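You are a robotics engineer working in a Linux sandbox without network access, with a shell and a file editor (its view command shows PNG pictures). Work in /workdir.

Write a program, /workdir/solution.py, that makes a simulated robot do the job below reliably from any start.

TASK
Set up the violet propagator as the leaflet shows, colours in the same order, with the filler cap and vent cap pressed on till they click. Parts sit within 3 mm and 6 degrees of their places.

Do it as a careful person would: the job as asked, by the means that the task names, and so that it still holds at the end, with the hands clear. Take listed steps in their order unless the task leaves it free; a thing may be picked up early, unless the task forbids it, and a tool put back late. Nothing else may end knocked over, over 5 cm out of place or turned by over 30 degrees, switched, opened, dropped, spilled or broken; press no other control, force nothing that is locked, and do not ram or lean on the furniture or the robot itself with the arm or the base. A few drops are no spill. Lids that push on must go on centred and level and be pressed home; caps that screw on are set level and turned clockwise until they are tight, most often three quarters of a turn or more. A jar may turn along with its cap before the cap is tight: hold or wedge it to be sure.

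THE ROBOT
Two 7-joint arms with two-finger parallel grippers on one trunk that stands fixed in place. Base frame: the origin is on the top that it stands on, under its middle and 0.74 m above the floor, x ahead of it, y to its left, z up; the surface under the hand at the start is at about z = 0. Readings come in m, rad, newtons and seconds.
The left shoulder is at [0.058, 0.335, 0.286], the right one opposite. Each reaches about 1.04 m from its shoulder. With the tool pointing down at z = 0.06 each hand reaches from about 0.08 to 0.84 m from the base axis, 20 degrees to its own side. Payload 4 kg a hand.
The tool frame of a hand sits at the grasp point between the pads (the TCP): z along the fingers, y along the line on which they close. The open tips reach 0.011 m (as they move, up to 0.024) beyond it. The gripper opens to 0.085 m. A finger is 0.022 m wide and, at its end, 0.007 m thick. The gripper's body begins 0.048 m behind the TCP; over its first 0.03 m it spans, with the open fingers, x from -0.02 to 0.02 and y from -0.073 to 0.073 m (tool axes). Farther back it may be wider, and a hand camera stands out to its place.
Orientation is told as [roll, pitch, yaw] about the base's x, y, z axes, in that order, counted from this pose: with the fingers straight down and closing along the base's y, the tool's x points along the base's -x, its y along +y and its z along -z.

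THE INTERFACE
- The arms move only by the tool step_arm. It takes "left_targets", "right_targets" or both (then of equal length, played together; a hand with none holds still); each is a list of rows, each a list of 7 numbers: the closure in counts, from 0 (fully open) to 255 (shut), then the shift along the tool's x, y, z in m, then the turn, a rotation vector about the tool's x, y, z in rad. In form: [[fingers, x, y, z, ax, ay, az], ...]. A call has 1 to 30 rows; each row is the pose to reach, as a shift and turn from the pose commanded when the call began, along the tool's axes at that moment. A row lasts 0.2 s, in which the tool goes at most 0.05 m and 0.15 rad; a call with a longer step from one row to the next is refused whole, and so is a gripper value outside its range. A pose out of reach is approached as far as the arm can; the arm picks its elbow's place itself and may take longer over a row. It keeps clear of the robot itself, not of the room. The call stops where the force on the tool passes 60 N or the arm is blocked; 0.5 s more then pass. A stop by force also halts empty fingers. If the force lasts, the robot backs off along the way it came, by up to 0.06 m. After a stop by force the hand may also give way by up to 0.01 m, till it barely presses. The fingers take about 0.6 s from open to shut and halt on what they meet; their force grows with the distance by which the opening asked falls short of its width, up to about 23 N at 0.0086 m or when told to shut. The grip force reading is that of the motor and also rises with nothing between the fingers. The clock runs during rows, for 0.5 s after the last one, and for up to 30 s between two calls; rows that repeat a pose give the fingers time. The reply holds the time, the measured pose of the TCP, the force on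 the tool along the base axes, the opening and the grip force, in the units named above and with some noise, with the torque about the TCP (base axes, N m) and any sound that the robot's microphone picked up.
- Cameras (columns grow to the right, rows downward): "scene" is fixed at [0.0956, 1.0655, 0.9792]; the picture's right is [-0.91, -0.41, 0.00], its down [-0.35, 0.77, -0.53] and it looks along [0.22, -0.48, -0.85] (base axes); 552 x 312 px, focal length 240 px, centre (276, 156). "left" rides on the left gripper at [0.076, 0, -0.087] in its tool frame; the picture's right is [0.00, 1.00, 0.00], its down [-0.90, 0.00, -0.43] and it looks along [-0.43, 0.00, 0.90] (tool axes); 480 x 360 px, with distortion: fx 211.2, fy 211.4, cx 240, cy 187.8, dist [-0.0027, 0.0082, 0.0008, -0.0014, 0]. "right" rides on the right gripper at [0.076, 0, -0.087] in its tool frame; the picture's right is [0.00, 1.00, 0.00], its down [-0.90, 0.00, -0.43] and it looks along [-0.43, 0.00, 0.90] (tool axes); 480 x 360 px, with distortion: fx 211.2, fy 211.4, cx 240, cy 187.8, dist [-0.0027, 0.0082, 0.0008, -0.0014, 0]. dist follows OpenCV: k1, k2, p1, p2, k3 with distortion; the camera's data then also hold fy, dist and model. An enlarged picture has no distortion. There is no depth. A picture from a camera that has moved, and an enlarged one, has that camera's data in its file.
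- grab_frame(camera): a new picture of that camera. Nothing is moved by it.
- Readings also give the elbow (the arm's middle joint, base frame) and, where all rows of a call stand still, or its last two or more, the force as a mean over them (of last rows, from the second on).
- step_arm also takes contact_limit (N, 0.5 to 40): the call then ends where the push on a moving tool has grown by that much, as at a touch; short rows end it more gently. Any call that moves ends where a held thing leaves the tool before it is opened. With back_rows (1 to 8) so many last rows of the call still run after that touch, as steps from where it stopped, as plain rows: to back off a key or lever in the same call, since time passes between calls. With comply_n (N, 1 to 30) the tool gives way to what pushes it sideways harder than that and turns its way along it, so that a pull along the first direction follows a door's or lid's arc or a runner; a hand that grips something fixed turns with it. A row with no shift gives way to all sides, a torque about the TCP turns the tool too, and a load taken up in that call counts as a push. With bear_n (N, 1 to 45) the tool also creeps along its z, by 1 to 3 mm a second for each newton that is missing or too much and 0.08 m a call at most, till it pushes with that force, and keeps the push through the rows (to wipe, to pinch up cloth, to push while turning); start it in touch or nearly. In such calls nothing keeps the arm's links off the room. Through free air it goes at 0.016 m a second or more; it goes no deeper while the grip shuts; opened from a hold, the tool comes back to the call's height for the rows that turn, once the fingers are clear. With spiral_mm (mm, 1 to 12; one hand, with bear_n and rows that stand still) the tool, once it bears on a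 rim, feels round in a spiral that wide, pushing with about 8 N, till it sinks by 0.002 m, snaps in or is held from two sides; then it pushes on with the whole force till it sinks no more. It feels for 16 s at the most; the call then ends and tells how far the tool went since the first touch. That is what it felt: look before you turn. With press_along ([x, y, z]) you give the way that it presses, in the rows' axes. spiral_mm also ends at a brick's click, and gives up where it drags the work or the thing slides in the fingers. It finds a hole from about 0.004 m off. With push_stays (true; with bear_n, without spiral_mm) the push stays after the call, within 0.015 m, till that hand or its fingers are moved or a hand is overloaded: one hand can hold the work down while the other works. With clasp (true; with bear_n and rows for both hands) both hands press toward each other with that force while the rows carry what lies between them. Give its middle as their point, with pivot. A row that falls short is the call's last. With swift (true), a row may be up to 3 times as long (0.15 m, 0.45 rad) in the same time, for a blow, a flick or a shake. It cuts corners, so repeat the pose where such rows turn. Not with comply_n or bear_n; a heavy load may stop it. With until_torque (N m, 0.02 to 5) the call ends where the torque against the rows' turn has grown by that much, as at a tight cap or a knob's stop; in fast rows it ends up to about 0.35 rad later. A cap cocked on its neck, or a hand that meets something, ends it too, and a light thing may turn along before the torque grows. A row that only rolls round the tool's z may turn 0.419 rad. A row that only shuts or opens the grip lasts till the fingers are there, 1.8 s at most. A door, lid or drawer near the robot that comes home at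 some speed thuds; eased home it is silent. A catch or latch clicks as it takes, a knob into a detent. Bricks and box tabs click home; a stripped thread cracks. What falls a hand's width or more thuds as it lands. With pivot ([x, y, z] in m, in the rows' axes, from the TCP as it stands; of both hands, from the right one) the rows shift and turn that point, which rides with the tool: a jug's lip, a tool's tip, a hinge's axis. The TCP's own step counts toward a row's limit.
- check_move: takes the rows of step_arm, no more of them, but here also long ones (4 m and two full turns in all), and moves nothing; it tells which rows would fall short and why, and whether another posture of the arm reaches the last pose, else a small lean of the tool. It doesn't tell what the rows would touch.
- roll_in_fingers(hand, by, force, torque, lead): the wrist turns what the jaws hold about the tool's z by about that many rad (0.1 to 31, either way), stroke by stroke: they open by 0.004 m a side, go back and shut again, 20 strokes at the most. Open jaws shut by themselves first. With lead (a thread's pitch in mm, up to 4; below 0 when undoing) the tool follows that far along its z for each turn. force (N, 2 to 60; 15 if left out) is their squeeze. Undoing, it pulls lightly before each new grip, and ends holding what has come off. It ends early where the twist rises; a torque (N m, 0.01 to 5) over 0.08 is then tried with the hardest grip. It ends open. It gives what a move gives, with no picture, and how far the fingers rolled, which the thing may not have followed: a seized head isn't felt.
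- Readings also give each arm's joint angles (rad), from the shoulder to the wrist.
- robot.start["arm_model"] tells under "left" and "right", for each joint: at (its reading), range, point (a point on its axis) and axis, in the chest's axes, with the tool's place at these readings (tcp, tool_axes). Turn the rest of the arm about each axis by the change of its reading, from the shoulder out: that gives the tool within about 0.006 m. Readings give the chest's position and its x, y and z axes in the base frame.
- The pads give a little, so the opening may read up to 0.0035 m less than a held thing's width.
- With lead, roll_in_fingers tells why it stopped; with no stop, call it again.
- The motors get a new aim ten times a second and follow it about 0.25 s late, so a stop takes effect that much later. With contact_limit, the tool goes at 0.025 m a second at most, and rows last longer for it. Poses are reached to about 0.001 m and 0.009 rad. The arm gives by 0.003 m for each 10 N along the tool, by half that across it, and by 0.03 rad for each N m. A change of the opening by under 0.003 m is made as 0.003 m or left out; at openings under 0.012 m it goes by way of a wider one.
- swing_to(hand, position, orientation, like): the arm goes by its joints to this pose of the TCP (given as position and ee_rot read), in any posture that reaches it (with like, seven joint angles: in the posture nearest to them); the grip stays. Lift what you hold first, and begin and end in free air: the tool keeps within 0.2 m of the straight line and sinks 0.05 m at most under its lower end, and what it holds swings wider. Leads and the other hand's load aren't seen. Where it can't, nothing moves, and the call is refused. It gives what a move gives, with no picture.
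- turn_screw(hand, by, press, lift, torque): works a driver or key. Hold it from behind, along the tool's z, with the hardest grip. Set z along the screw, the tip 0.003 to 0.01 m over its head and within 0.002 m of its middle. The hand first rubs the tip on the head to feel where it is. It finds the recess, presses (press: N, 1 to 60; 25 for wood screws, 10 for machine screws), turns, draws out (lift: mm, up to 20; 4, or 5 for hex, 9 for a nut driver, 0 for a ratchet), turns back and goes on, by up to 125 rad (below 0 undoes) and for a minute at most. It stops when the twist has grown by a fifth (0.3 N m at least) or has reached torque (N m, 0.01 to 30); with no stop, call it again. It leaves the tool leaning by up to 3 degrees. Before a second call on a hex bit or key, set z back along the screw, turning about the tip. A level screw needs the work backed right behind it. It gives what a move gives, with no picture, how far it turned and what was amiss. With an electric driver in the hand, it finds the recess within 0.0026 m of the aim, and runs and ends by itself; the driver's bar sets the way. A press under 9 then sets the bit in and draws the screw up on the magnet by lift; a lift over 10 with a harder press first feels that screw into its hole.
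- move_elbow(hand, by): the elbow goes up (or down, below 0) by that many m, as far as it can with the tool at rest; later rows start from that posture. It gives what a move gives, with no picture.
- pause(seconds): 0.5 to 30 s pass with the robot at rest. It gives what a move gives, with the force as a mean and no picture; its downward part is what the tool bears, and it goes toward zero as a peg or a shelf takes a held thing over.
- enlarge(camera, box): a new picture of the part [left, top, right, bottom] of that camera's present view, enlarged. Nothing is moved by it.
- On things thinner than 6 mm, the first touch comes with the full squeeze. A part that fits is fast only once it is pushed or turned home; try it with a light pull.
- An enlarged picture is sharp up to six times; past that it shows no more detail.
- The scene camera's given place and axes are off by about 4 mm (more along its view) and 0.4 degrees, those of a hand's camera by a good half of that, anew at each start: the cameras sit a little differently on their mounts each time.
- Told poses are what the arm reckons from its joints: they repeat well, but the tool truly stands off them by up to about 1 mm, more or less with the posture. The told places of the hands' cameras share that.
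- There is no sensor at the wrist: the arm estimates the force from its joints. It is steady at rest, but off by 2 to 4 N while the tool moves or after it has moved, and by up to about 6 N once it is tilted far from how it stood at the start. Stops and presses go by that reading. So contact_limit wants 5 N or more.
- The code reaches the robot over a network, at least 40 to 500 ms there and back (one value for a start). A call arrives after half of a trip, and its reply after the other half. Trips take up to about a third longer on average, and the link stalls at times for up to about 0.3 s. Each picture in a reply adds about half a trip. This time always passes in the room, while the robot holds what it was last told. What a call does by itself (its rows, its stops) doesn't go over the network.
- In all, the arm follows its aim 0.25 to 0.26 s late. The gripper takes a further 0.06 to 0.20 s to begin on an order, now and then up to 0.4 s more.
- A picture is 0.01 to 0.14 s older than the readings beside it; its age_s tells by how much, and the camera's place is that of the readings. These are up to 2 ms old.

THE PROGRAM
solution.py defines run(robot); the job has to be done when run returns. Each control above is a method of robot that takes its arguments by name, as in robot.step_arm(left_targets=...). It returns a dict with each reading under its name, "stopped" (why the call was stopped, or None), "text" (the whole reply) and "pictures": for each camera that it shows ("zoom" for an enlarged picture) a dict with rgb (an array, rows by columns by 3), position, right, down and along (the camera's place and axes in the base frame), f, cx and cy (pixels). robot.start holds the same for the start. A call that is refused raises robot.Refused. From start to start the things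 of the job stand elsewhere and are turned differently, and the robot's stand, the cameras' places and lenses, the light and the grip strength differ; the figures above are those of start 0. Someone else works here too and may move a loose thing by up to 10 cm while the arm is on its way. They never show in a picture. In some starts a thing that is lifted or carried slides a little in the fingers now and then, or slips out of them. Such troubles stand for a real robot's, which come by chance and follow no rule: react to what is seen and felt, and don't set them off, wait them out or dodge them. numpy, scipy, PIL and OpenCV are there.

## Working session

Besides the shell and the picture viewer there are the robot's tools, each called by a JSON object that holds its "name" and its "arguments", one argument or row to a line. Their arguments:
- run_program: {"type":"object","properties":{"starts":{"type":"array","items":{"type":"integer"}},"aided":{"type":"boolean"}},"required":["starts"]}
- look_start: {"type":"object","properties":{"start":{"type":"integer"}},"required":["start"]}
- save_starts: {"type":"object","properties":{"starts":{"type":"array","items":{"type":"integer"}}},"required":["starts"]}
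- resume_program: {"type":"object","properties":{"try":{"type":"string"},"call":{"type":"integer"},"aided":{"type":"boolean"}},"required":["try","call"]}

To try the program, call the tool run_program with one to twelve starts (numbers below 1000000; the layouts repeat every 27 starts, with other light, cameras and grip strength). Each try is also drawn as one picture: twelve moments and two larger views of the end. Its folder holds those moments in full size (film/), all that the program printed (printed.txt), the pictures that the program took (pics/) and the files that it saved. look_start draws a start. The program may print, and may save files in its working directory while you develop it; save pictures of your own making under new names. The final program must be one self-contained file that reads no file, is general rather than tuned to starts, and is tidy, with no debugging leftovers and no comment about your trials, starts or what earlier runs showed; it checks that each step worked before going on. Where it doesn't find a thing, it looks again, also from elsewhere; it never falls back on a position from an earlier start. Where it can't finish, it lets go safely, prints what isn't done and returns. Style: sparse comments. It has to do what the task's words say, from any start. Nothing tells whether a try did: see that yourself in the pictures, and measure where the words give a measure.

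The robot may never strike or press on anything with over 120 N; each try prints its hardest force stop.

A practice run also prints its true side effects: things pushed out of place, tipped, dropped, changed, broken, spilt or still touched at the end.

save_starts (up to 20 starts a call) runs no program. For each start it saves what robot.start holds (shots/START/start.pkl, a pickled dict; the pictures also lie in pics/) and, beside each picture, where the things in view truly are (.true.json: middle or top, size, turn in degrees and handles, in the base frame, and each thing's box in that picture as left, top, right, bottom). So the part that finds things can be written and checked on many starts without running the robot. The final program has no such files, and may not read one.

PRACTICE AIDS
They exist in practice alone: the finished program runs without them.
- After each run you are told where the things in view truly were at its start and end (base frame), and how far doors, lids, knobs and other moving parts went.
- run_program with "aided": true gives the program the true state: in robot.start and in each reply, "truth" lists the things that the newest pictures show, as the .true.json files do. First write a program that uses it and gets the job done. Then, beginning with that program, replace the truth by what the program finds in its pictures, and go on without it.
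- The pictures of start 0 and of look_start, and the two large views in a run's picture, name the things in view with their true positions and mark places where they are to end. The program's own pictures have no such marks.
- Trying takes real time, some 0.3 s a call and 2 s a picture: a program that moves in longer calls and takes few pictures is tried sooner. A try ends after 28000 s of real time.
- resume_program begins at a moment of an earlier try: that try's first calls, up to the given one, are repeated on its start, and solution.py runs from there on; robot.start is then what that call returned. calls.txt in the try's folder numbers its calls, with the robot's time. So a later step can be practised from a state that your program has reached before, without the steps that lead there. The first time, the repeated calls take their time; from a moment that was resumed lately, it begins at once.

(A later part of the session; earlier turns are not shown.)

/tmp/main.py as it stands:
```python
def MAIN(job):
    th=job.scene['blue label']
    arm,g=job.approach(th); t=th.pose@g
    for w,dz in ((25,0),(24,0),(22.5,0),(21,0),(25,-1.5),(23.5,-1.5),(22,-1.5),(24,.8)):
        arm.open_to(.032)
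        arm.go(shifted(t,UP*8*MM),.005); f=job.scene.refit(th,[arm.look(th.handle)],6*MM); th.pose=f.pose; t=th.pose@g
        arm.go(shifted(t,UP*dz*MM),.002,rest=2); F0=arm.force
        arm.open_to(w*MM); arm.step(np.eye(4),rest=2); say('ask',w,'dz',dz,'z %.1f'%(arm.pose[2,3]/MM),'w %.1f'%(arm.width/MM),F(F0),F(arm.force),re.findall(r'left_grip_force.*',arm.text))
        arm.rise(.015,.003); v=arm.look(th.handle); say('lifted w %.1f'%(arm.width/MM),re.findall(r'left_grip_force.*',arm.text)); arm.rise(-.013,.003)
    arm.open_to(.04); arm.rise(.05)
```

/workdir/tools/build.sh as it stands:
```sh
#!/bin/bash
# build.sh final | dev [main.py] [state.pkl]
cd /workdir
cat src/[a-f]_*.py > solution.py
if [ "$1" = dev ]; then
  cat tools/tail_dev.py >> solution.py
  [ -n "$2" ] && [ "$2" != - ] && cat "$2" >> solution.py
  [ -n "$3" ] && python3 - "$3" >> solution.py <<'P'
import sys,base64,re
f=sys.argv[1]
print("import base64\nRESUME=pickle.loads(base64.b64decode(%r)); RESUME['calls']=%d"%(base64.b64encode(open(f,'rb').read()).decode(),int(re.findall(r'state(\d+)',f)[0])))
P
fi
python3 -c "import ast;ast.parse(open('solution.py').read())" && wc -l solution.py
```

{"name": "resume_program", "arguments": {
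  "try": "023_start130",
  "call": 240
}}

```text
start 130: the program ran to its end; ended at 632 s after 46 calls; force stops 0; side effects: none; picture: runs/028_start130/film.png
truly, at the start (base frame, m): water trough middle [0.375, 0.585, 0.024], turned -88.0 degrees; pot holder middle [0.315, 0.858, 0.034], turned -1.0 degrees; pink pot middle [0.108, 0.617, 0.037], turned 137.0 degrees; pink plant label middle [0.518, 0.323, 0.03], turned -110.0 degrees; blue pot middle [0.243, 0.578, 0.037], turned -20.0 degrees; blue plant label middle [0.546, 0.398, 0.03], turned -110.0 degrees; yellow pot middle [0.206, 0.213, 0.037], turned 12.0 degrees; yellow plant label middle [0.504, 0.286, 0.03], turned -110.0 degrees; purple pot middle [0.146, 0.495, 0.037], turned 126.0 degrees; purple plant label middle [0.531, 0.361, 0.03], turned -110.0 degrees; clear dome middle [0.265, 1.011, 0.048], turned -173.0 degrees; filler cap middle [0.204, 0.738, 0.008], turned 158.0 degrees; vent cap middle [0.271, 0.442, 0.007], turned -164.0 degrees; hanger hook middle [0.345, 0.065, 0.071], turned -90.0 degrees; hook block middle [0.345, 0.065, 0.01], turned -90.0 degrees; ant moat middle [0.235, 0.065, 0.013], turned -90.0 degrees
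truly, at the end (base frame, m): water trough middle [0.375, 0.585, 0.024], turned -88.0 degrees; pot holder middle [0.376, 0.586, 0.038], turned -88.0 degrees; pink pot middle [0.385, 0.704, 0.048], turned 117.0 degrees; blue pot middle [0.388, 0.635, 0.048], turned -33.0 degrees; blue plant label middle [0.338, 0.633, 0.066], turned 92.0 degrees; yellow pot middle [0.392, 0.539, 0.048], turned 77.0 degrees; purple pot middle [0.395, 0.468, 0.048], turned 93.0 degrees; purple plant label middle [0.535, 0.36, 0.03], turned -111.0 degrees; clear dome middle [0.265, 1.011, 0.048], turned -173.0 degrees; filler cap middle [0.204, 0.738, 0.008], turned 158.0 degrees; vent cap middle [0.271, 0.442, 0.007], turned -164.0 degrees; nectar dish middle [0.3, -0.32, 0.048], turned -90.0 degrees
Not in place: yellow label, purple label, filler cap, dome, vent cap.
```

```bash
cd /workdir && cut -c1-170 $(ls -d runs/028*)/log.txt | head -80
```

```text
 240  529.7 PLAN blue label left hold 1 yaw 169 pitch -26 inpart 116 1.9s
 246  544.2   measure#0 blue label score 0.80 sup 0.95 col 0.88 at [524.5,395.7,1.] 91.7 tilt 90 chg [0.1,-0.1,0.5][0.2,-0.2,-0.]
 248  547.9     l step_arm {'contact_limit': 8} moved [0.4,-0.1,-11.5] z 24.7 F [0.9,-1.9,-2.3] w 45.6 
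 249  547.9   fit#1 blue label sup 1.00 col 0.82 at [524.5,395.3,1.2] 90.0 chg [0.5,0.2,-0.][-0.,-0.2,0.] 
 250  550.2     l step_arm {} moved [0.8,-0.2,2.2] z 26.9 F [1.,-2.3,0.5] w 25.7 
 252  552.0   fit#2 blue label sup 0.84 col 0.74 at [524.1,395.6,34.7] 14.4 chg [-0.,-1.3,0.5][0.2,-0.1,0.5] 
 252  552.0   fit#3 blue label sup 0.84 col 0.74 at [523.9,395.6,34.6] 6.9 chg [-0.,-1.5,0.7][0.1,-0.1,0.5] 
 252  552.0   GRIP blue label [0.2,-0.1,1.6] [-0.4,0.2,0.3]
 252  552.0 STATE after take blue label
 252  552.0 PUT_DOWN left
 257  567.1     l step_arm {'contact_limit': 6} moved [0.,-0.7,-22.5] z 34.4 F [0.1,-1.5,-3.2] w 25.7 
 258  570.0     l step_arm {'contact_limit': 6} moved [0.1,0.9,-7.4] z 27.0 F [-1.2,-2.1,2.4] w 25.7 
 258  570.0   LEFT 0.1 of 30.0 blue label
 260  573.2 STATE after put_down
 260  573.2 PLAN blue label left hold 1 yaw -180 pitch 51 inpart 38 0.2s
 266  583.9   measure#4 blue label score 0.69 sup 0.90 col 0.89 at [211.8,815.,1.] -98.8 tilt 90 chg [-0.2,-0.4,-1.][0.2,0.2,0.1]
 268  587.7     l step_arm {'contact_limit': 8} moved [0.7,0.2,-10.6] z 22.1 F [1.8,0.,1.1] w 46.1 
 269  587.7   fit#5 blue label sup 0.91 col 0.91 at [211.8,815.,1.1] -85.9 chg [0.,0.,0.][0.,0.,0.] 
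 270  590.2     l step_arm {} moved [-0.4,-0.2,1.3] z 23.4 F [1.3,-0.6,3.9] w 25.9 
 272  592.0   fit#6 blue label sup 0.87 col 0.88 at [212.1,814.8,34.3] -94.6 chg [0.1,-1.3,-0.4][-0.5,-0.1,-0.] 
 272  592.0   fit#7 blue label sup 0.88 col 0.89 at [212.4,814.8,33.8] 101.3 chg [0.1,-1.8,-0.6][0.4,-0.1,-0.1] 
 272  592.0   GRIP blue label [-0.6,0.,0.9] [-0.,-0.5,0.1]
 272  592.0 STATE after take blue label
 278  607.4   fit#8 blue label sup 0.77 col 0.86 at [340.2,632.6,79.6] 92.4 chg [-0.,0.2,-0.][0.4,0.,-0.]  seat [-0.,1.1,35.4][0.1,-0.7,-179.8]
 278  607.4   fit#9 blue label sup 0.79 col 0.86 at [340.3,632.6,79.6] 92.3 chg [-0.,0.1,-0.1][0.8,0.1,-0.1]  seat [-0.,1.2,35.3][0.2,-1.2,-179.9]
 278  607.4   GRIP blue label [-0.,-0.,0.] [0.1,0.4,-0.]
 278  607.4   measure#10 holder score 0.57 sup 0.83 col 0.99 at [377.,585.7,4.6] -87.7 tilt 0 chg [0.3,-0.,0.4][0.2,-0.1,0.1]
 278  607.4   fit#23 holder sup 0.82 col 1.00 at [376.9,585.7,4.4] -87.7 chg [-0.1,-0.1,-0.2][-0.2,0.1,0.]  seat [-0.1,-0.1,0.5][0.1,-0.,0.]
 280  615.8   fit#24 blue label sup 0.75 col 0.88 at [338.6,632.4,63.2] 92.3 chg [0.1,-0.1,0.][-0.3,-0.1,-0.]  seat [-0.2,-0.4,18.8][-0.4,0.3,-179.9]
 280  615.8   fit#25 blue label sup 0.77 col 0.87 at [338.5,632.4,63.3] 92.3 chg [0.1,-0.1,0.1][-0.5,-0.1,-0.]  seat [-0.2,-0.5,18.8][-0.4,0.6,-180.]
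 280  615.8   GRIP blue label [-0.,0.,-0.] [-0.1,-0.3,0.1]
 280  615.8   fit#26 holder sup 0.82 col 1.00 at [376.7,585.7,4.4] -87.7 chg [0.,-0.2,-0.1][-0.,-0.,-0.]  seat [0.,-0.2,0.4][0.1,-0.,-0.]
 281  621.8     l step_arm {'contact_limit': 6} moved [0.5,0.2,-18.4] z 87.1 F [0.3,-0.8,1.2] w 25.9 TOUCH20
 281  621.8   LEFT 0.5 of 18.9 blue label
 284  624.8   fit#27 holder sup 0.88 col 1.00 at [376.9,585.6,4.7] -87.8 chg [0.1,0.1,0.4][0.,-0.,-0.]  seat [0.1,0.1,0.8][0.1,-0.,-0.]
 284  624.8   fit#28 blue label sup 0.92 col 0.92 at [337.9,632.7,44.5] 92.0 chg [0.5,0.9,-0.1][1.9,0.2,-0.2]  seat [-0.5,-0.9,-0.1][-0.3,3.,179.7]
 284  624.8   SEAT blue label True
 284  624.8 STATE after set_in blue label
 286  631.4 PRINT Not in place: yellow label, purple label, filler cap, dome, vent cap.
```

```bash
cd /workdir && tools/build.sh dev && cat tools/brief.sh
```

```text
2006 solution.py
#!/bin/bash
# brief.sh RUNPREFIX : one block per try
for d in /workdir/runs/$1*; do python3 - $d <<'P'
import sys,re
d=sys.argv[1]; L=open(d+'/log.txt').read().splitlines(); out=[]; left=[]
for l in L:
    s=re.sub(' +',' ',l).strip()
    if m:=re.search(r'LEFT (\S+) of \S+ (.*)',s): left.append(''.join(w[:2] for w in m[2].split())+':'+m[1])
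    elif m:=re.search(r'GRIP (.*) \[(.*)\] \[(.*)\]',s):
        a=max(abs(float(x)) for x in m[2].split(',')); b=max(abs(float(x)) for x in m[3].split(','))
        if a>2 or b>3: out.append(s)
    elif re.search(r'PRINT [^T]|PRINT Tr|REFUSED|STOP|Error|Trouble:|SEAT.*False|passed its|GAVE|PUT_DOWN|FUMBLE',s) or ('heard' in s and 'snap' not in s): out.append(s[:170])
    elif 'PLAN' in s and ('right' in s or 'hold 1' in s): out.append(s)
print('==',d.split('/')[-1],[l.split()[1] for l in L if re.match(r' *\d+ +\d+\.\d ',l)][-1],'s',' '.join(left)); print(*out[:int(sys.argv[2]) if len(sys.argv)>2 else 14],sep='\n') if out else 0
P
done
```

{"name": "run_program", "arguments": {
  "starts": [147,148,149,150,151,152]
}}

```text
start 147: the program ran to its end; ended at 858 s after 398 calls; force stops 0; side effects: none; picture: runs/029_start147/film.png
truly, at the start (base frame, m): water trough middle [0.317, 0.059, 0.024], turned -134.0 degrees; pot holder middle [0.455, 0.272, 0.034], turned -41.0 degrees; pink pot middle [-0.036, -0.095, 0.037], turned -160.0 degrees; blue pot middle [0.053, -0.147, 0.037], turned -90.0 degrees; blue plant label middle [0.16, -0.155, 0.03], turned -138.0 degrees; yellow pot middle [0.206, -0.395, 0.037], turned 105.0 degrees; purple pot middle [-0.019, -0.242, 0.037], turned 132.0 degrees; purple plant label middle [0.13, -0.181, 0.03], turned -138.0 degrees; clear dome middle [0.627, 0.299, 0.048], turned -46.0 degrees; filler cap middle [0.172, 0.057, 0.008], turned -91.0 degrees; vent cap middle [0.261, 0.219, 0.007], turned -15.0 degrees; propagator leaflet middle [0.433, -0.138, 0.133], turned -140.0 degrees; label stand middle [0.115, -0.194, 0.011], turned -138.0 degrees; hanger hook middle [-0.064, -0.339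, 0.071], turned -135.0 degrees; hook block middle [-0.064, -0.339, 0.01], turned -135.0 degrees
truly, at the end (base frame, m): water trough middle [0.317, 0.059, 0.024], turned -134.0 degrees; pot holder middle [0.318, 0.059, 0.038], turned -134.0 degrees; pink pot middle [0.41, 0.134, 0.048], turned 108.0 degrees; pink plant label middle [0.375, 0.169, 0.066], turned -135.0 degrees; blue pot middle [0.361, 0.084, 0.048], turned -37.0 degrees; blue plant label middle [0.326, 0.119, 0.066], turned -135.0 degrees; yellow pot middle [0.294, 0.015, 0.048], turned -105.0 degrees; yellow plant label middle [0.258, 0.05, 0.066], turned -134.0 degrees; purple pot middle [0.246, -0.034, 0.048], turned 33.0 degrees; purple plant label middle [0.21, 0.001, 0.066], turned -134.0 degrees; clear dome middle [0.318, 0.059, 0.088], turned 46.0 degrees; filler cap middle [0.294, 0.083, 0.052], turned -78.0 degrees; vent cap middle [0.318, 0.059, 0.134], turned -44.0 degrees; propagator leaflet middle [0.433, -0.138, 0.133], turned -140.0 degrees
The propagator is set up.

start 148: the program ran to its end; ended at 647 s after 339 calls; force stops 0; side effects: none; picture: runs/029_start148/film.png
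truly, at the start (base frame, m): water trough middle [0.452, 0.326, 0.024], turned -90.0 degrees; pot holder middle [0.359, 0.634, 0.034], turned 1.0 degrees; pink pot middle [0.233, 0.215, 0.037], turned -86.0 degrees; pink plant label middle [0.4, -0.001, 0.03], turned -89.0 degrees; blue pot middle [0.102, 0.031, 0.037], turned -89.0 degrees; blue plant label middle [0.398, 0.079, 0.03], turned -89.0 degrees; yellow pot middle [0.266, 0.133, 0.037], turned 39.0 degrees; yellow plant label middle [0.4, -0.041, 0.03], turned -89.0 degrees; purple pot middle [0.287, 0.036, 0.037], turned -30.0 degrees; purple plant label middle [0.398, 0.039, 0.03], turned -89.0 degrees; clear dome middle [0.469, 0.795, 0.048], turned -11.0 degrees; filler cap middle [0.286, 0.431, 0.008], turned -55.0 degrees; vent cap middle [0.321, 0.34, 0.007], turned -101.0 degrees; label stand middle [0.399, 0.019, 0.011], turned -89.0 degrees; hanger hook middle [0.395, -0.185, 0.071], turned -90.0 degrees; hook block middle [0.395, -0.185, 0.01], turned -90.0 degrees
truly, at the end (base frame, m): water trough middle [0.452, 0.326, 0.024], turned -90.0 degrees; pot holder middle [0.452, 0.326, 0.038], turned -91.0 degrees; pink pot middle [0.467, 0.444, 0.048], turned 11.0 degrees; pink plant label middle [0.418, 0.444, 0.066], turned -90.0 degrees; blue pot middle [0.467, 0.373, 0.048], turned 1.0 degrees; blue plant label middle [0.418, 0.375, 0.066], turned -91.0 degrees; yellow pot middle [0.466, 0.277, 0.048], turned 81.0 degrees; yellow plant label middle [0.415, 0.279, 0.066], turned -90.0 degrees; purple pot middle [0.464, 0.207, 0.048], turned 0.0 degrees; purple plant label middle [0.415, 0.208, 0.066], turned -90.0 degrees; clear dome middle [0.453, 0.326, 0.088], turned 90.0 degrees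; filler cap middle [0.418, 0.327, 0.052], turned -86.0 degrees; vent cap middle [0.453, 0.326, 0.134], turned -147.0 degrees; hanger hook middle [0.395, -0.185, 0.071], turned -90.0 degrees
The propagator is set up.

start 149: the program ran to its end; ended at 2107 s after 957 calls; force stops 0; side effects: none; picture: runs/029_start149/film.png
truly, at the start (base frame, m): water trough middle [0.216, 0.56, 0.024], turned -166.0 degrees; pot holder middle [0.283, 0.915, 0.034], turned -3.0 degrees; pink pot middle [0.208, 0.228, 0.037], turned -48.0 degrees; pink plant label middle [0.318, 0.34, 0.03], turned -76.0 degrees; blue pot middle [0.173, 0.414, 0.037], turned -1.0 degrees; blue plant label middle [0.299, 0.417, 0.03], turned -76.0 degrees; yellow pot middle [0.412, 0.255, 0.037], turned 130.0 degrees; yellow plant label middle [0.328, 0.301, 0.03], turned -76.0 degrees; purple pot middle [0.203, 0.338, 0.037], turned -18.0 degrees; purple plant label middle [0.307, 0.378, 0.03], turned -76.0 degrees; clear dome middle [0.361, 1.062, 0.048], turned 5.0 degrees; filler cap middle [0.266, 0.725, 0.008], turned -76.0 degrees; vent cap middle [0.116, 0.727, 0.007], turned -110.0 degrees; hanger hook middle [0.295, 0.115, 0.071], turned -90.0 degrees; feeder leaflet middle [0.514, -0.19, 0.133], turned -90.0 degrees; perch ring middle [0.26, -0.045, 0.006], turned -90.0 degrees
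truly, at the end (base frame, m): water trough middle [0.217, 0.56, 0.024], turned -166.0 degrees; pot holder middle [0.217, 0.561, 0.038], turned -166.0 degrees; pink pot middle [0.336, 0.575, 0.048], turned 29.0 degrees; pink plant label middle [0.323, 0.623, 0.066], turned 14.0 degrees; blue pot middle [0.268, 0.559, 0.048], turned -157.0 degrees; blue plant label middle [0.256, 0.607, 0.066], turned 14.0 degrees; yellow pot middle [0.175, 0.536, 0.048], turned -163.0 degrees; yellow plant label middle [0.162, 0.585, 0.066], turned 14.0 degrees; purple pot middle [0.106, 0.52, 0.048], turned 111.0 degrees; purple plant label middle [0.094, 0.567, 0.066], turned 14.0 degrees; clear dome middle [0.217, 0.56, 0.088], turned -166.0 degrees; filler cap middle [0.209, 0.594, 0.052], turned -76.0 degrees; vent cap middle [0.169, 0.164, 0.007], turned 142.0 degrees; nectar dish middle [0.25, -0.27, 0.048], turned -90.0 degrees
Trying again: the blue pot is not where it was.
Trying again: the trough is not where it was.
Trying again: the trough is nowhere to be seen.
Trying again: the trough is nowhere to be seen.
Trying again: the trough is nowhere to be seen.
Trying again: the trough is nowhere to be seen.
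Trying again: the trough is nowhere to be seen.
Trying again: the trough is nowhere to be seen.
Trying again: the vent cap is not where it was.
Not in place: vent cap.

start 150: the program ran to its end; ended at 1252 s after 547 calls; force stops 0; side effects: none; picture: runs/029_start150/film.png
truly, at the start (base frame, m): water trough middle [0.45, 0.154, 0.024], turned -91.0 degrees; pot holder middle [0.364, 0.405, 0.034], turned -2.0 degrees; pink pot middle [0.217, 0.01, 0.037], turned 165.0 degrees; pink plant label middle [0.445, -0.151, 0.03], turned -82.0 degrees; blue pot middle [0.358, -0.225, 0.037], turned 5.0 degrees; blue plant label middle [0.434, -0.072, 0.03], turned -82.0 degrees; yellow pot middle [0.325, 0.216, 0.037], turned -173.0 degrees; yellow plant label middle [0.451, -0.191, 0.03], turned -82.0 degrees; purple pot middle [0.531, -0.16, 0.037], turned 53.0 degrees; purple plant label middle [0.438, -0.112, 0.03], turned -82.0 degrees; clear dome middle [0.332, 0.601, 0.048], turned -3.0 degrees; filler cap middle [0.252, 0.174, 0.008], turned 13.0 degrees; propagator leaflet middle [0.634, 0.164, 0.133], turned -90.0 degrees; label stand middle [0.442, -0.131, 0.011], turned -82.0 degrees; hanger hook middle [0.395, -0.385, 0.071], turned -90.0 degrees
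truly, at the end (base frame, m): water trough middle [0.451, 0.154, 0.024], turned -91.0 degrees; pot holder middle [0.452, 0.153, 0.038], turned -91.0 degrees; pink pot middle [0.469, 0.27, 0.048], turned -157.0 degrees; blue pot middle [0.467, 0.2, 0.048], turned 22.0 degrees; blue plant label middle [0.415, 0.201, 0.066], turned -91.0 degrees; yellow pot middle [0.465, 0.104, 0.048], turned -165.0 degrees; yellow plant label middle [0.416, 0.104, 0.066], turned -92.0 degrees; purple pot middle [0.463, 0.035, 0.048], turned 69.0 degrees; purple plant label middle [0.415, 0.035, 0.066], turned -91.0 degrees; clear dome middle [0.452, 0.154, 0.088], turned -91.0 degrees; filler cap middle [0.418, 0.153, 0.052], turned 93.0 degrees; vent cap middle [0.452, 0.154, 0.134], turned -6.0 degrees; hanger hook middle [0.395, -0.385, 0.071], turned -90.0 degrees; ant moat middle [0.285, -0.385, 0.013], turned -90.0 degrees
truly, parts that move: door lever turns from 0 (shut) to 40 (open) degrees: -0 at the start, -0 to -0 on the way, -0 at the end
Trying again: the blue pot is not where it was.
Trying again: the blue pot is not where it was.
Trying again: the left arm stopped (left hand): the held thing left the tool; the commanded pose is now the measured one.
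Trying again: the filler cap is not where it was.
The propagator is set up.

start 151: the program ran to its end; ended at 823 s after 451 calls; force stops 0; side effects: none; picture: runs/029_start151/film.png
truly, at the start (base frame, m): water trough middle [0.447, 0.552, 0.024], turned -92.0 degrees; pot holder middle [0.33, 0.799, 0.034], turned 2.0 degrees; pink pot middle [0.285, 0.689, 0.037], turned 131.0 degrees; pink plant label middle [0.469, 0.202, 0.03], turned -119.0 degrees; blue pot middle [0.308, 0.321, 0.037], turned -146.0 degrees; blue plant label middle [0.507, 0.272, 0.03], turned -119.0 degrees; yellow pot middle [0.306, 0.432, 0.037], turned -79.0 degrees; yellow plant label middle [0.449, 0.167, 0.03], turned -119.0 degrees; purple pot middle [0.583, 0.199, 0.037], turned 162.0 degrees; purple plant label middle [0.487, 0.238, 0.03], turned -119.0 degrees; clear dome middle [0.296, 0.978, 0.048], turned 8.0 degrees; filler cap middle [0.15, 0.653, 0.008], turned 10.0 degrees; vent cap middle [0.204, 0.477, 0.007], turned 75.0 degrees; hanger hook middle [0.395, 0.015, 0.071], turned -90.0 degrees; hook block middle [0.395, 0.015, 0.01], turned -90.0 degrees; label stand middle [0.478, 0.22, 0.011], turned -119.0 degrees
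truly, at the end (base frame, m): water trough middle [0.447, 0.552, 0.024], turned -92.0 degrees; pot holder middle [0.447, 0.552, 0.038], turned 88.0 degrees; pink pot middle [0.43, 0.434, 0.048], turned 94.0 degrees; pink plant label middle [0.477, 0.433, 0.066], turned -92.0 degrees; blue pot middle [0.431, 0.504, 0.048], turned 167.0 degrees; blue plant label middle [0.481, 0.503, 0.066], turned -92.0 degrees; yellow pot middle [0.435, 0.6, 0.048], turned -55.0 degrees; yellow plant label middle [0.483, 0.6, 0.066], turned -93.0 degrees; purple pot middle [0.436, 0.67, 0.048], turned -143.0 degrees; purple plant label middle [0.485, 0.668, 0.066], turned -92.0 degrees; clear dome middle [0.447, 0.553, 0.088], turned 87.0 degrees; filler cap middle [0.481, 0.551, 0.052], turned -81.0 degrees; vent cap middle [0.447, 0.553, 0.134], turned 68.0 degrees; nectar dish middle [0.35, -0.37, 0.048], turned -90.0 degrees
Trying again: the trough is nowhere to be seen.
The propagator is set up.

start 152: the program ran to its end; ended at 1925 s after 832 calls; force stops 0; side effects: none; picture: runs/029_start152/film.png
truly, at the start (base frame, m): water trough middle [0.429, 0.236, 0.024], turned -85.0 degrees; pot holder middle [0.346, 0.537, 0.034], turned 6.0 degrees; pink pot middle [0.171, -0.088, 0.037], turned 130.0 degrees; pink plant label middle [0.441, -0.063, 0.03], turned -81.0 degrees; blue pot middle [0.194, 0.076, 0.037], turned 100.0 degrees; blue plant label middle [0.429, 0.016, 0.03], turned -81.0 degrees; yellow pot middle [0.537, -0.116, 0.037], turned 129.0 degrees; yellow plant label middle [0.448, -0.102, 0.03], turned -81.0 degrees; purple pot middle [0.261, 0.215, 0.037], turned -9.0 degrees; purple plant label middle [0.434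, -0.023, 0.03], turned -81.0 degrees; clear dome middle [0.355, 0.738, 0.048], turned 14.0 degrees; filler cap middle [0.259, 0.281, 0.008], turned 20.0 degrees; vent cap middle [0.279, 0.361, 0.007], turned -158.0 degrees; label stand middle [0.438, -0.043, 0.011], turned -81.0 degrees; propagator leaflet middle [0.635, 0.274, 0.133], turned -91.0 degrees; hanger hook middle [0.395, -0.285, 0.071], turned -90.0 degrees
truly, at the end (base frame, m): water trough middle [0.43, 0.236, 0.024], turned -85.0 degrees; pot holder middle [0.43, 0.235, 0.038], turned -85.0 degrees; pink pot middle [0.433, 0.354, 0.048], turned -150.0 degrees; pink plant label middle [0.384, 0.35, 0.066], turned -85.0 degrees; blue pot middle [0.44, 0.283, 0.048], turned 157.0 degrees; blue plant label middle [0.389, 0.28, 0.066], turned -85.0 degrees; yellow pot middle [0.448, 0.188, 0.048], turned 155.0 degrees; yellow plant label middle [0.396, 0.182, 0.066], turned -84.0 degrees; purple pot middle [0.453, 0.118, 0.048], turned 0.0 degrees; purple plant label middle [0.404, 0.114, 0.066], turned -85.0 degrees; clear dome middle [0.43, 0.236, 0.088], turned -85.0 degrees; filler cap middle [0.396, 0.232, 0.052], turned 33.0 degrees; vent cap middle [0.393, 0.485, 0.007], turned -7.0 degrees; hanger hook middle [0.395, -0.285, 0.071], turned -90.0 degrees; ant moat middle [0.285, -0.285, 0.013], turned -90.0 degrees
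Trying again: the blue label is not where it was.
Trying again: the blue label is not where it was.
Trying again: the blue label is not where it was.
Trying again: the blue label is not where it was.
Trying again: the trough is not where it was.
Trying again: the trough is nowhere to be seen.
Trying again: the trough is nowhere to be seen.
Trying again: the trough is nowhere to be seen.
Trying again: the trough is nowhere to be seen.
Trying again: the trough is nowhere to be seen.
Trying again: the trough is nowhere to be seen.
Trying again: the trough is nowhere to be seen.
Not in place: vent cap.
```

```bash
cd /workdir; tools/brief.sh 029 | cut -c1-200; grep -n -B14 -A3 'trough is not where' runs/029_start149/log.txt | cut -c1-170 | grep -v 'fit#.*vent' | head -40
```

```text
== 029_start147 857.7 s ho:0.7 pipo:0.7 blpo:1.1 yepo:1.1 pupo:-0.3 pila:0.5 blla:1.3 yela:10.7 yela:-1.1 pula:-0.2 fica:1.3 do:8.6 do:0.6 veca:1.6
66 197.2 PLAN pink pot right hold 0 yaw -144 pitch 26 inpart 26 6.9s
164 439.8 PLAN purple pot right hold 0 yaw -53 pitch -26 inpart 26 1.6s
246 589.4 PLAN yellow label right hold 0 yaw -138 pitch -34 inpart 34 0.2s
== 029_start148 647.2 s ho:0.4 pipo:-0.1 blpo:0.3 yepo:1.1 pupo:0.6 pila:0.9 blla:0.2 yela:-0.4 pula:0.6 fica:1.6 do:0.9 veca:1.4
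== 029_start149 2107.1 s ho:0.8 pipo:1.3 blpo:-0.7 yepo:1.0 pupo:0.0 pila:-0.1 blla:1.9 yela:1.6 pula:-0.3 fica:2.2 do:9.0 do:1.1 veca:6.6 veca:8.5
112 269.0 GRIP blue pot [3.3,0.1,-0.8] [0.2,6.5,-0.5]
112 270.6 STOP step_arm stopped in row 1 (left hand): the held thing left the too [177.2,419.6,96.2] [177.1,419.7,100.3] w 0.0
113 270.6 PRINT Trying again: the blue pot is not where it was.
425 781.0 PRINT Trying again: the trough is not where it was.
502 979.9 PRINT Trying again: the trough is nowhere to be seen.
571 1150.2 PRINT Trying again: the trough is nowhere to be seen.
645 1323.3 PRINT Trying again: the trough is nowhere to be seen.
686 1440.6 REFUSED it found no way there; nothing moved [1.28,0.84,-0.02,1.29,-0.58,0.34,0.77] [0.87,1.01,0.,1.12,-0.93,1.5,2.2] [0.221,0.438,0.175] [0.22,0.248,0.175]
714 1517.5 PRINT Trying again: the trough is nowhere to be seen.
805 1742.7 PRINT Trying again: the trough is nowhere to be seen.
888 1931.8 PRINT Trying again: the trough is nowhere to be seen.
952 2095.9 STOP swing_to stopped (left hand): the held thing left the too [29.,182.3,333.3] [130.6,177.,360.7] w 0.0 heard: thud
953 2095.9 PRINT Trying again: the vent cap is not where it was.
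953 2095.9 GAVE UP too many tries
== 029_start150 1251.9 s ho:0.5 pipo:0.5 blpo:1.0 yepo:0.7 pupo:0.2 pila:1.2 blla:0.9 yela:-0.3 pula:-0.2 fica:1.1 fica:0.0 fica:1.7 do:7.3 do:7.0 do:8.8 do:1.1 veca:0.6
86 233.1 GRIP pink pot [-0.4,-0.,3.6] [0.3,-0.5,0.1]
104 270.3 STOP step_arm stopped in row 5 (left hand): the held thing left the too [360.9,-224.4,59.6] [361.1,-223.9,94.5] w 36.0
105 270.3 PRINT Trying again: the blue pot is not where it was.
139 390.9 STOP step_arm stopped in row 5 (left hand): the held thing left the too [322.7,-290.9,59.6] [322.9,-291.4,94.8] w 2.7
140 390.9 PRINT Trying again: the blue pot is not where it was.
176 480.4 STOP swing_to stopped (left hand): the held thing left the too [33.6,-88.8,151.9] [40.8,-85.1,106.7] w 0.0 heard: thud
177 480.4 PRINT Trying again: the left arm stopped (left hand): the held thing left the tool; the commanded pose is now the measured one.
185 503.0 PLAN blue pot right hold 0 yaw -179 pitch -32 inpart 43 0.4s
211 582.9 GRIP blue pot [1.3,-0.1,1.6] [0.3,14.4,1.3]
374 843.9 STOP swing_to stopped (left hand): the held thing left the too [253.1,168.2,68.4] [355.5,149.1,107.9] w 0.0
375 843.9 PRINT Trying again: the filler cap is not where it was.
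383 864.1 PLAN filler cap right hold 2 yaw 30 pitch -34 inpart 146 29.0s
397 920.7 PUT_DOWN right
399 950.8 REFUSED it found no way there; nothing moved [1.15,0.38,-0.13,2.05,-2.04,-0.46,-1.63] [1.14,0.99,0.,1.27,0.2,1.44,0.28] [0.318,0.107,0.185] [0.295,0.039,0.06]
== 029_start151 822.5 s ho:0.6 pipo:0.8 blpo:1.1 yepo:0.4 pupo:0.4 pila:-0.5 blla:-0.4 yela:-0.5 pula:0.5 fica:2.0 do:4.7 do:8.0 do:7.5 do:8.7 do:7.6 do:1.4 veca:1.2
408 757.4 PRINT Trying again: the trough is nowhere to be seen.
== 029_start152 1925.0 s ho:0.5 pipo:0.4 blpo:1.1 yepo:1.2 pupo:1.4 pila:-0.5 blla:0.3 yela:0.5 pula:-0.8 fica:1.5 do:1.2 veca:0.3
209 463.6 PRINT Trying again: the blue label is not where it was.
220 496.4 PRINT Trying again: the blue label is not where it was.
229 521.3 PRINT Trying again: the blue label is not where it was.
238 546.0 PRINT Trying again: the blue label is not where it was.
376 782.2 PRINT Trying again: the trough is not where it was.
445 957.5 PRINT Trying again: the trough is nowhere to be seen.
499 1068.0 PRINT Trying again: the trough is nowhere to be seen.
564 1234.9 PRINT Trying again: the trough is nowhere to be seen.
633 1404.7 PRINT Trying again: the trough is nowhere to be seen.
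689 1549.1 PRINT Trying again: the trough is nowhere to be seen.
754 1711.4 PRINT Trying again: the trough is nowhere to be seen.
824 1880.5 PRINT Trying again: the trough is nowhere to be seen.
824 1880.5 GAVE UP too many tries
824 1880.5 PUT_DOWN left
351- 414  763.5     l step_arm {'contact_limit': 6} moved [-0.3,0.6,-4.3] z 160.0 F [-1.,0.6,0.8] w 37.6 TOUCH7
352- 414  763.5   LEFT 6.6 of 10.9 vent cap
355- 418  772.3   GRIP vent cap [-0.,-0.,0.] [0.,0.1,0.]
356- 418  772.3   measure#422 trough score 0.14 sup 0.52 col 1.00 at [218.,563.9,0.1] -166.1 tilt 0 chg [-2.2,-3.1,0.4][-0.6,0.1,0.2]
357- 418  772.3   fit#423 dome sup 0.39 col 1.00 at [217.4,562.6,39.9] -166.0 chg [0.2,1.6,-0.2][-0.,0.,0.]  seat [0.9,1.2,-0.1][-0.,-0.,0.1]
358- 421  778.1     l step_arm {'contact_limit': 6} moved [0.2,0.8,-5.6] z 161.6 F [-2.2,-1.1,0.8] w 37.6 TOUCH9
359- 421  778.1   LEFT 8.5 of 14.1 vent cap
362- 425  781.0   GRIP vent cap [-0.1,0.,-0.2] [-0.2,-1.9,-0.1]
363- 425  781.0   measure#426 trough score 0.58 sup 0.83 col 1.00 at [216.8,569.,-0.] -166.3 tilt 0 chg [-0.1,-5.2,-0.1][-0.,0.,-0.2]
364- 425  781.0   fit#433 dome sup 0.22 col 1.00 at [216.6,566.5,40.] -166.2 chg [-0.1,1.2,0.][-0.,-0.,-0.]  seat [0.7,2.4,-0.][0.,-0.,0.1]
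365: 425  781.0 PRINT Trying again: the trough is not where it was.
366- 425  781.0 SEEK trough
367- 432  800.4   search#434 trough score 0.00 sup 0.57 col 1.00 at [176.,671.2,0.] 13.8 tilt 0 
368- 444  817.9 SWEEP 5
```

```bash
cd /workdir && grep -n -B10 -A6 'trough is not where' runs/029_start152/log.txt | cut -c1-170 | grep -v 'fit#.*vent' | head -30; echo; grep -n -i trough runs/029_start151/log.txt | cut -c1-170 | head -24
```

```text
363- 369  766.8     l step_arm {} moved [0.2,0.2,0.3] z 28.0 F [1.3,0.4,0.5] w 37.6 
366- 371  768.6   GRIP vent cap [0.4,0.2,-0.1] [0.2,0.3,-0.3]
367- 371  768.6 STATE after take vent cap
370- 376  782.2   GRIP vent cap [-0.2,0.,0.2] [-0.,-0.4,0.1]
371- 376  782.2   measure#589 trough score 0.23 sup 0.61 col 1.00 at [421.8,231.6,0.] -85.5 tilt 0 chg [2.4,-7.6,0.][-0.2,0.,-0.]
372- 376  782.2   fit#590 dome sup 0.31 col 1.00 at [422.3,231.5,40.] -85.6 chg [-0.5,-0.1,0.][0.,0.,0.]  seat [0.1,0.3,0.][0.2,0.,-0.1]
373: 376  782.2 PRINT Trying again: the trough is not where it was.
374- 376  782.2 SEEK trough
375- 408  848.5 SWEEP 11
376- 408  848.5   search#-1 trough score 0.00 sup 0.19 col 1.00 at [105.3,318.6,0.] 99.5 tilt 0 
377- 408  848.5   search#-1 trough score 0.00 sup 0.17 col 1.00 at [102.8,353.9,0.] 99.1 tilt 0 
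378- 414  870.0   search#591 trough score 0.01 sup 0.25 col 1.00 at [328.8,105.9,0.] 94.2 tilt 0 
379- 416  871.6   search#592 trough score 0.01 sup 0.28 col 1.00 at [325.2,104.5,0.] 92.9 tilt 0 

2:  30   54.6   search#-1 trough score 0.29 sup 0.68 col 0.97 at [447.6,553.,-0.8] 87.2 tilt 0 
3:  30   54.6   search#-1 trough score 0.02 sup 0.33 col 0.70 at [561.1,653.7,-0.3] 177.1 tilt 0 
22:  43  152.8   measure#40 trough score 0.30 sup 0.68 col 0.90 at [446.7,552.2,-0.] 87.5 tilt 0 chg [-0.8,0.9,0.8][-0.3,0.1,0.3]
36:  68  198.9   measure#67 trough score 0.60 sup 0.86 col 0.89 at [447.3,551.8,0.5] 87.6 tilt 0 chg [-0.3,-0.7,0.5][-0.2,0.,0.]
37:  68  198.9   fit#76 trough sup 0.93 col 0.89 at [447.1,551.9,0.3] 87.6 chg [0.1,0.2,-0.1][0.3,0.,0.] 
41:  71  205.9   fit#79 trough sup 0.79 col 0.79 at [447.2,551.7,0.3] 87.6 chg [-0.2,-0.1,-0.1][0.,0.,0.] 
294: 305  588.8   measure#353 trough score 0.50 sup 0.79 col 1.00 at [446.8,552.8,-0.3] 87.7 tilt 0 chg [1.1,0.4,-0.6][-0.1,-0.,-0.3]
295: 305  588.8   fit#362 trough sup 0.81 col 1.00 at [446.8,552.8,-0.2] 87.7 chg [0.,-0.,0.1][0.1,0.,-0.] 
301: 314  602.2   measure#365 trough score 0.50 sup 0.80 col 1.00 at [446.4,553.5,-0.2] 87.7 tilt 0 chg [0.7,0.4,0.][-0.,-0.,-0.]
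302: 314  602.2   fit#374 trough sup 0.81 col 1.00 at [446.4,553.5,-0.2] 87.7 chg [0.,-0.,0.][0.,0.,0.] 
308: 323  614.7   measure#377 trough score 0.49 sup 0.79 col 1.00 at [446.3,553.7,-0.2] 87.6 tilt 0 chg [0.2,0.1,-0.][-0.2,0.,-0.]
309: 323  614.7   fit#386 trough sup 0.82 col 1.00 at [446.3,553.7,-0.1] 87.6 chg [-0.,-0.,0.1][0.2,-0.,-0.] 
315: 338  630.0   measure#389 trough score 0.47 sup 0.78 col 1.00 at [446.2,553.9,-0.] 87.6 tilt 0 chg [0.2,0.1,0.][-0.2,-0.,0.]
316: 338  630.0   fit#398 trough sup 0.80 col 1.00 at [446.3,554.,0.1] 87.6 chg [0.1,-0.1,0.1][0.2,0.,0.] 
322: 349  643.3   measure#401 trough score 0.51 sup 0.80 col 1.00 at [446.6,553.5,-0.] 87.6 tilt 0 chg [-0.4,-0.3,-0.2][-0.1,-0.,0.]
323: 349  643.3   fit#410 trough sup 0.82 col 1.00 at [446.6,553.6,-0.] 87.6 chg [0.,-0.,0.][0.1,0.,0.] 
326: 353  655.0 SEEK trough
327: 355  656.5   search#411 trough score 0.05 sup 0.68 col 1.00 at [559.1,550.2,0.] 87.9 tilt 0 
328: 357  658.6   search#412 trough score 0.01 sup 0.54 col 1.00 at [558.8,549.2,0.] 88.0 tilt 0 
329: 361  667.4   search#414 trough score 0.01 sup 0.45 col 1.00 at [558.2,536.,0.] 88.1 tilt 0 
330: 361  667.4   search#413 trough score 0.00 sup 0.20 col 1.00 at [628.,533.8,-0.] 128.9 tilt 0 
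332: 383  703.5   search#-1 trough score 0.01 sup 0.53 col 1.00 at [445.9,554.5,0.2] 87.5 tilt 0 
333: 383  703.5   search#-1 trough score 0.01 sup 0.35 col 1.00 at [558.6,656.2,0.2] 177.7 tilt 0 
334: 386  715.2   search#417 trough score 0.02 sup 0.43 col 1.00 at [497.1,831.7,-0.] 89.9 tilt 0 
```

```bash
cd /workdir && cat tools/fitview.py; sed -n 325,364p runs/029_start149/log.txt | cut -c1-165
```

```text
"""fitview.py run k [k...] : draws logged fits -> v/f.png"""
import sys
from off import *
def load(run):
    return pickle.load(open(glob.glob(f'/workdir/runs/{run}*/fits.pkl')[0],'rb'))
def mk(entry):
    ids,raws,fix,table,name,p0,p1,rest,firm,reach,bl=entry[:11]
    cam=Camera(); cam.fix,cam.table=fix,table
    V=[View(p,cam,w) for p,w in raws]
    B=[([Solid(c[:len(c)//2],c[len(c)//2:]) for c in cs],pose,g) for cs,pose,g in bl or []]
    name,_,col=name.partition('/'); col=None if col in('','None') else col
    f=Fit(globals()[name],col,p1,(1,)*6,B,rest,None,*entry[11:]); f.firmness=firm; f.start=p0; f.reach=reach
    return V,f
if __name__=='__main__':
    L=load(sys.argv[1]); ims=[]
    for k in sys.argv[2:]:
        c=k.endswith('c'); V,f=mk(L[int(k.rstrip('c'))])
        for v in V: ims.append(cv2.resize(draw(v,[f],classes(v) if c else None),(480,360),interpolation=cv2.INTER_AREA))
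    while len(ims)%3 and len(ims)>3: ims.append(ims[0]*0)
    cv2.imwrite('/workdir/v/f.png',np.vstack([np.hstack(ims[i:i+3]) for i in range(0,len(ims),3)]))
 381  718.6     l step_arm {'contact_limit': 6} moved [0.5,-0.1,-1.2] z 152.3 F [1.1,1.,-1.7] w 32.8 TOUCH4
 381  718.6   LEFT 9.0 of 10.2 dome
 387  721.6   fit#395 dome sup 0.48 col 1.00 at [213.5,562.2,109.7] -166.4 chg [-0.3,-1.2,-0.8][-0.9,0.2,-0.3]  seat [0.9,-2.4,69.5][-0.9,0.,-0.1]
 387  721.6   fit#396 dome sup 0.79 col 1.00 at [212.8,564.4,110.5] -166.1 chg [-0.1,-3.5,0.][-2.3,0.,0.1]  seat [1.1,-4.7,70.3][-2.4,-0.1,0.2]
 387  721.6   GRIP dome [-0.3,-0.,-0.1] [0.1,-2.3,-0.1]
 387  721.6   measure#397 trough score 0.53 sup 0.81 col 1.00 at [214.9,560.3,0.3] -166.3 tilt 0 chg [0.,-0.3,0.1][-0.1,0.1,0.]
 387  721.6   fit#404 trough sup 0.88 col 1.00 at [214.9,560.3,0.3] -166.3 chg [-0.,0.,-0.][0.,-0.1,0.] 
 390  729.6     l step_arm {'contact_limit': 6} moved [0.1,0.,-11.5] z 144.3 F [-0.2,0.7,0.4] w 32.8 TOUCH14
 390  729.6   LEFT 1.1 of 12.6 dome
 394  732.1   fit#405 dome sup 0.85 col 1.00 at [215.7,560.4,40.9] -166.2 chg [-0.8,0.1,0.7][0.,-0.,0.1]  seat [-0.8,0.1,0.7][0.,-0.,0.1]
 394  732.1   SEAT dome True
 394  732.1 STATE after set_in dome
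 394  732.1 PLAN vent cap left hold 0 yaw 141 pitch 0 inpart 0 0.9s
 399  738.4   measure#406 vent cap score 0.65 sup 0.89 col 0.86 at [114.3,726.8,0.7] 140.7 tilt 0 chg [0.8,-1.,0.6][0.,-0.1,-0.1]
 401  741.4     l step_arm {'contact_limit': 8} moved [0.1,1.1,-20.5] z 26.8 F [-0.7,0.2,-0.3] w 57.2 
 402  741.4   fit#407 vent cap sup 0.93 col 0.84 at [114.2,726.6,0.8] 140.0 chg [-0.,0.2,0.1][-0.,-0.,-0.7] 
 403  743.8     l step_arm {} moved [-0.1,-0.2,0.] z 26.8 F [-0.7,0.1,-0.2] w 37.6 
 405  745.5   fit#408 vent cap sup 0.94 col 0.87 at [114.4,726.9,36.2] 140.0 chg [-0.2,0.2,0.3][0.,0.3,0.] 
 405  745.5   fit#409 vent cap sup 0.94 col 0.87 at [114.4,726.9,36.2] 139.8 chg [-0.2,0.2,0.3][0.,0.3,-0.1] 
 405  745.5   GRIP vent cap [0.2,0.2,-0.3] [-0.,0.3,-0.]
 405  745.5 STATE after take vent cap
 409  757.7   fit#410 vent cap sup 0.94 col 0.67 at [215.2,561.7,189.4] -46.3 chg [0.,0.,-0.][0.,-0.,-0.]  seat [0.2,-1.4,62.1][-0.2,0.4,119.8]
 409  757.7   fit#411 vent cap sup 0.94 col 0.66 at [215.2,561.7,189.4] -46.0 chg [0.,0.,-0.][0.,-0.,0.3]  seat [0.2,-1.4,62.1][-0.1,0.4,120.1]
 409  757.7   GRIP vent cap [-0.,0.,0.] [-0.,-0.,0.]
 409  757.7   measure#412 trough score 0.72 sup 0.90 col 1.00 at [216.6,560.5,-0.3] -166.3 tilt 1 chg [-1.6,0.3,-0.6][0.6,-0.1,-0.1]
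 409  757.7   fit#413 dome sup 0.88 col 1.00 at [215.8,560.7,40.1] -166.2 chg [1.5,-0.5,0.1][0.,-0.,-0.]  seat [0.8,0.,0.4][-0.6,0.1,0.1]
 414  763.5     l step_arm {'contact_limit': 6} moved [-0.3,0.6,-4.3] z 160.0 F [-1.,0.6,0.8] w 37.6 TOUCH7
 414  763.5   LEFT 6.6 of 10.9 vent cap
 418  772.3   fit#414 vent cap sup 0.95 col 0.41 at [214.8,561.4,189.6] -166.1 chg [-0.,-0.,-0.][-0.,0.1,-0.]  seat [0.8,-1.,62.1][-0.3,0.1,0.2]
 418  772.3   fit#415 vent cap sup 0.94 col 0.41 at [214.8,561.4,189.6] -166.1 chg [-0.,-0.,-0.][-0.1,0.1,-0.1]  seat [0.8,-1.,62.1][-0.4,0.1,0.1]
 418  772.3   GRIP vent cap [-0.,-0.,0.] [0.,0.1,0.]
 418  772.3   measure#422 trough score 0.14 sup 0.52 col 1.00 at [218.,563.9,0.1] -166.1 tilt 0 chg [-2.2,-3.1,0.4][-0.6,0.1,0.2]
 418  772.3   fit#423 dome sup 0.39 col 1.00 at [217.4,562.6,39.9] -166.0 chg [0.2,1.6,-0.2][-0.,0.,0.]  seat [0.9,1.2,-0.1][-0.,-0.,0.1]
 421  778.1     l step_arm {'contact_limit': 6} moved [0.2,0.8,-5.6] z 161.6 F [-2.2,-1.1,0.8] w 37.6 TOUCH9
 421  778.1   LEFT 8.5 of 14.1 vent cap
 425  781.0   fit#424 vent cap sup 0.90 col 0.53 at [216.6,563.3,190.2] -165.9 chg [0.2,0.,0.2][0.3,-1.9,0.1]  seat [0.6,-0.9,62.9][0.2,-1.8,0.1]
 425  781.0   fit#425 vent cap sup 0.91 col 0.54 at [216.6,563.3,190.2] -165.4 chg [0.2,0.1,0.1][0.4,-2.,0.6]  seat [0.6,-0.8,62.9][0.3,-1.9,0.6]
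 425  781.0   GRIP vent cap [-0.1,0.,-0.2] [-0.2,-1.9,-0.1]
 425  781.0   measure#426 trough score 0.58 sup 0.83 col 1.00 at [216.8,569.,-0.] -166.3 tilt 0 chg [-0.1,-5.2,-0.1][-0.,0.,-0.2]
 425  781.0   fit#433 dome sup 0.22 col 1.00 at [216.6,566.5,40.] -166.2 chg [-0.1,1.2,0.][-0.,-0.,-0.]  seat [0.7,2.4,-0.][0.,-0.,0.1]
```

```bash
cd /workdir/tools && python3 fitview.py 029_start149 413 423 433 426
```

```text
(no output)
```

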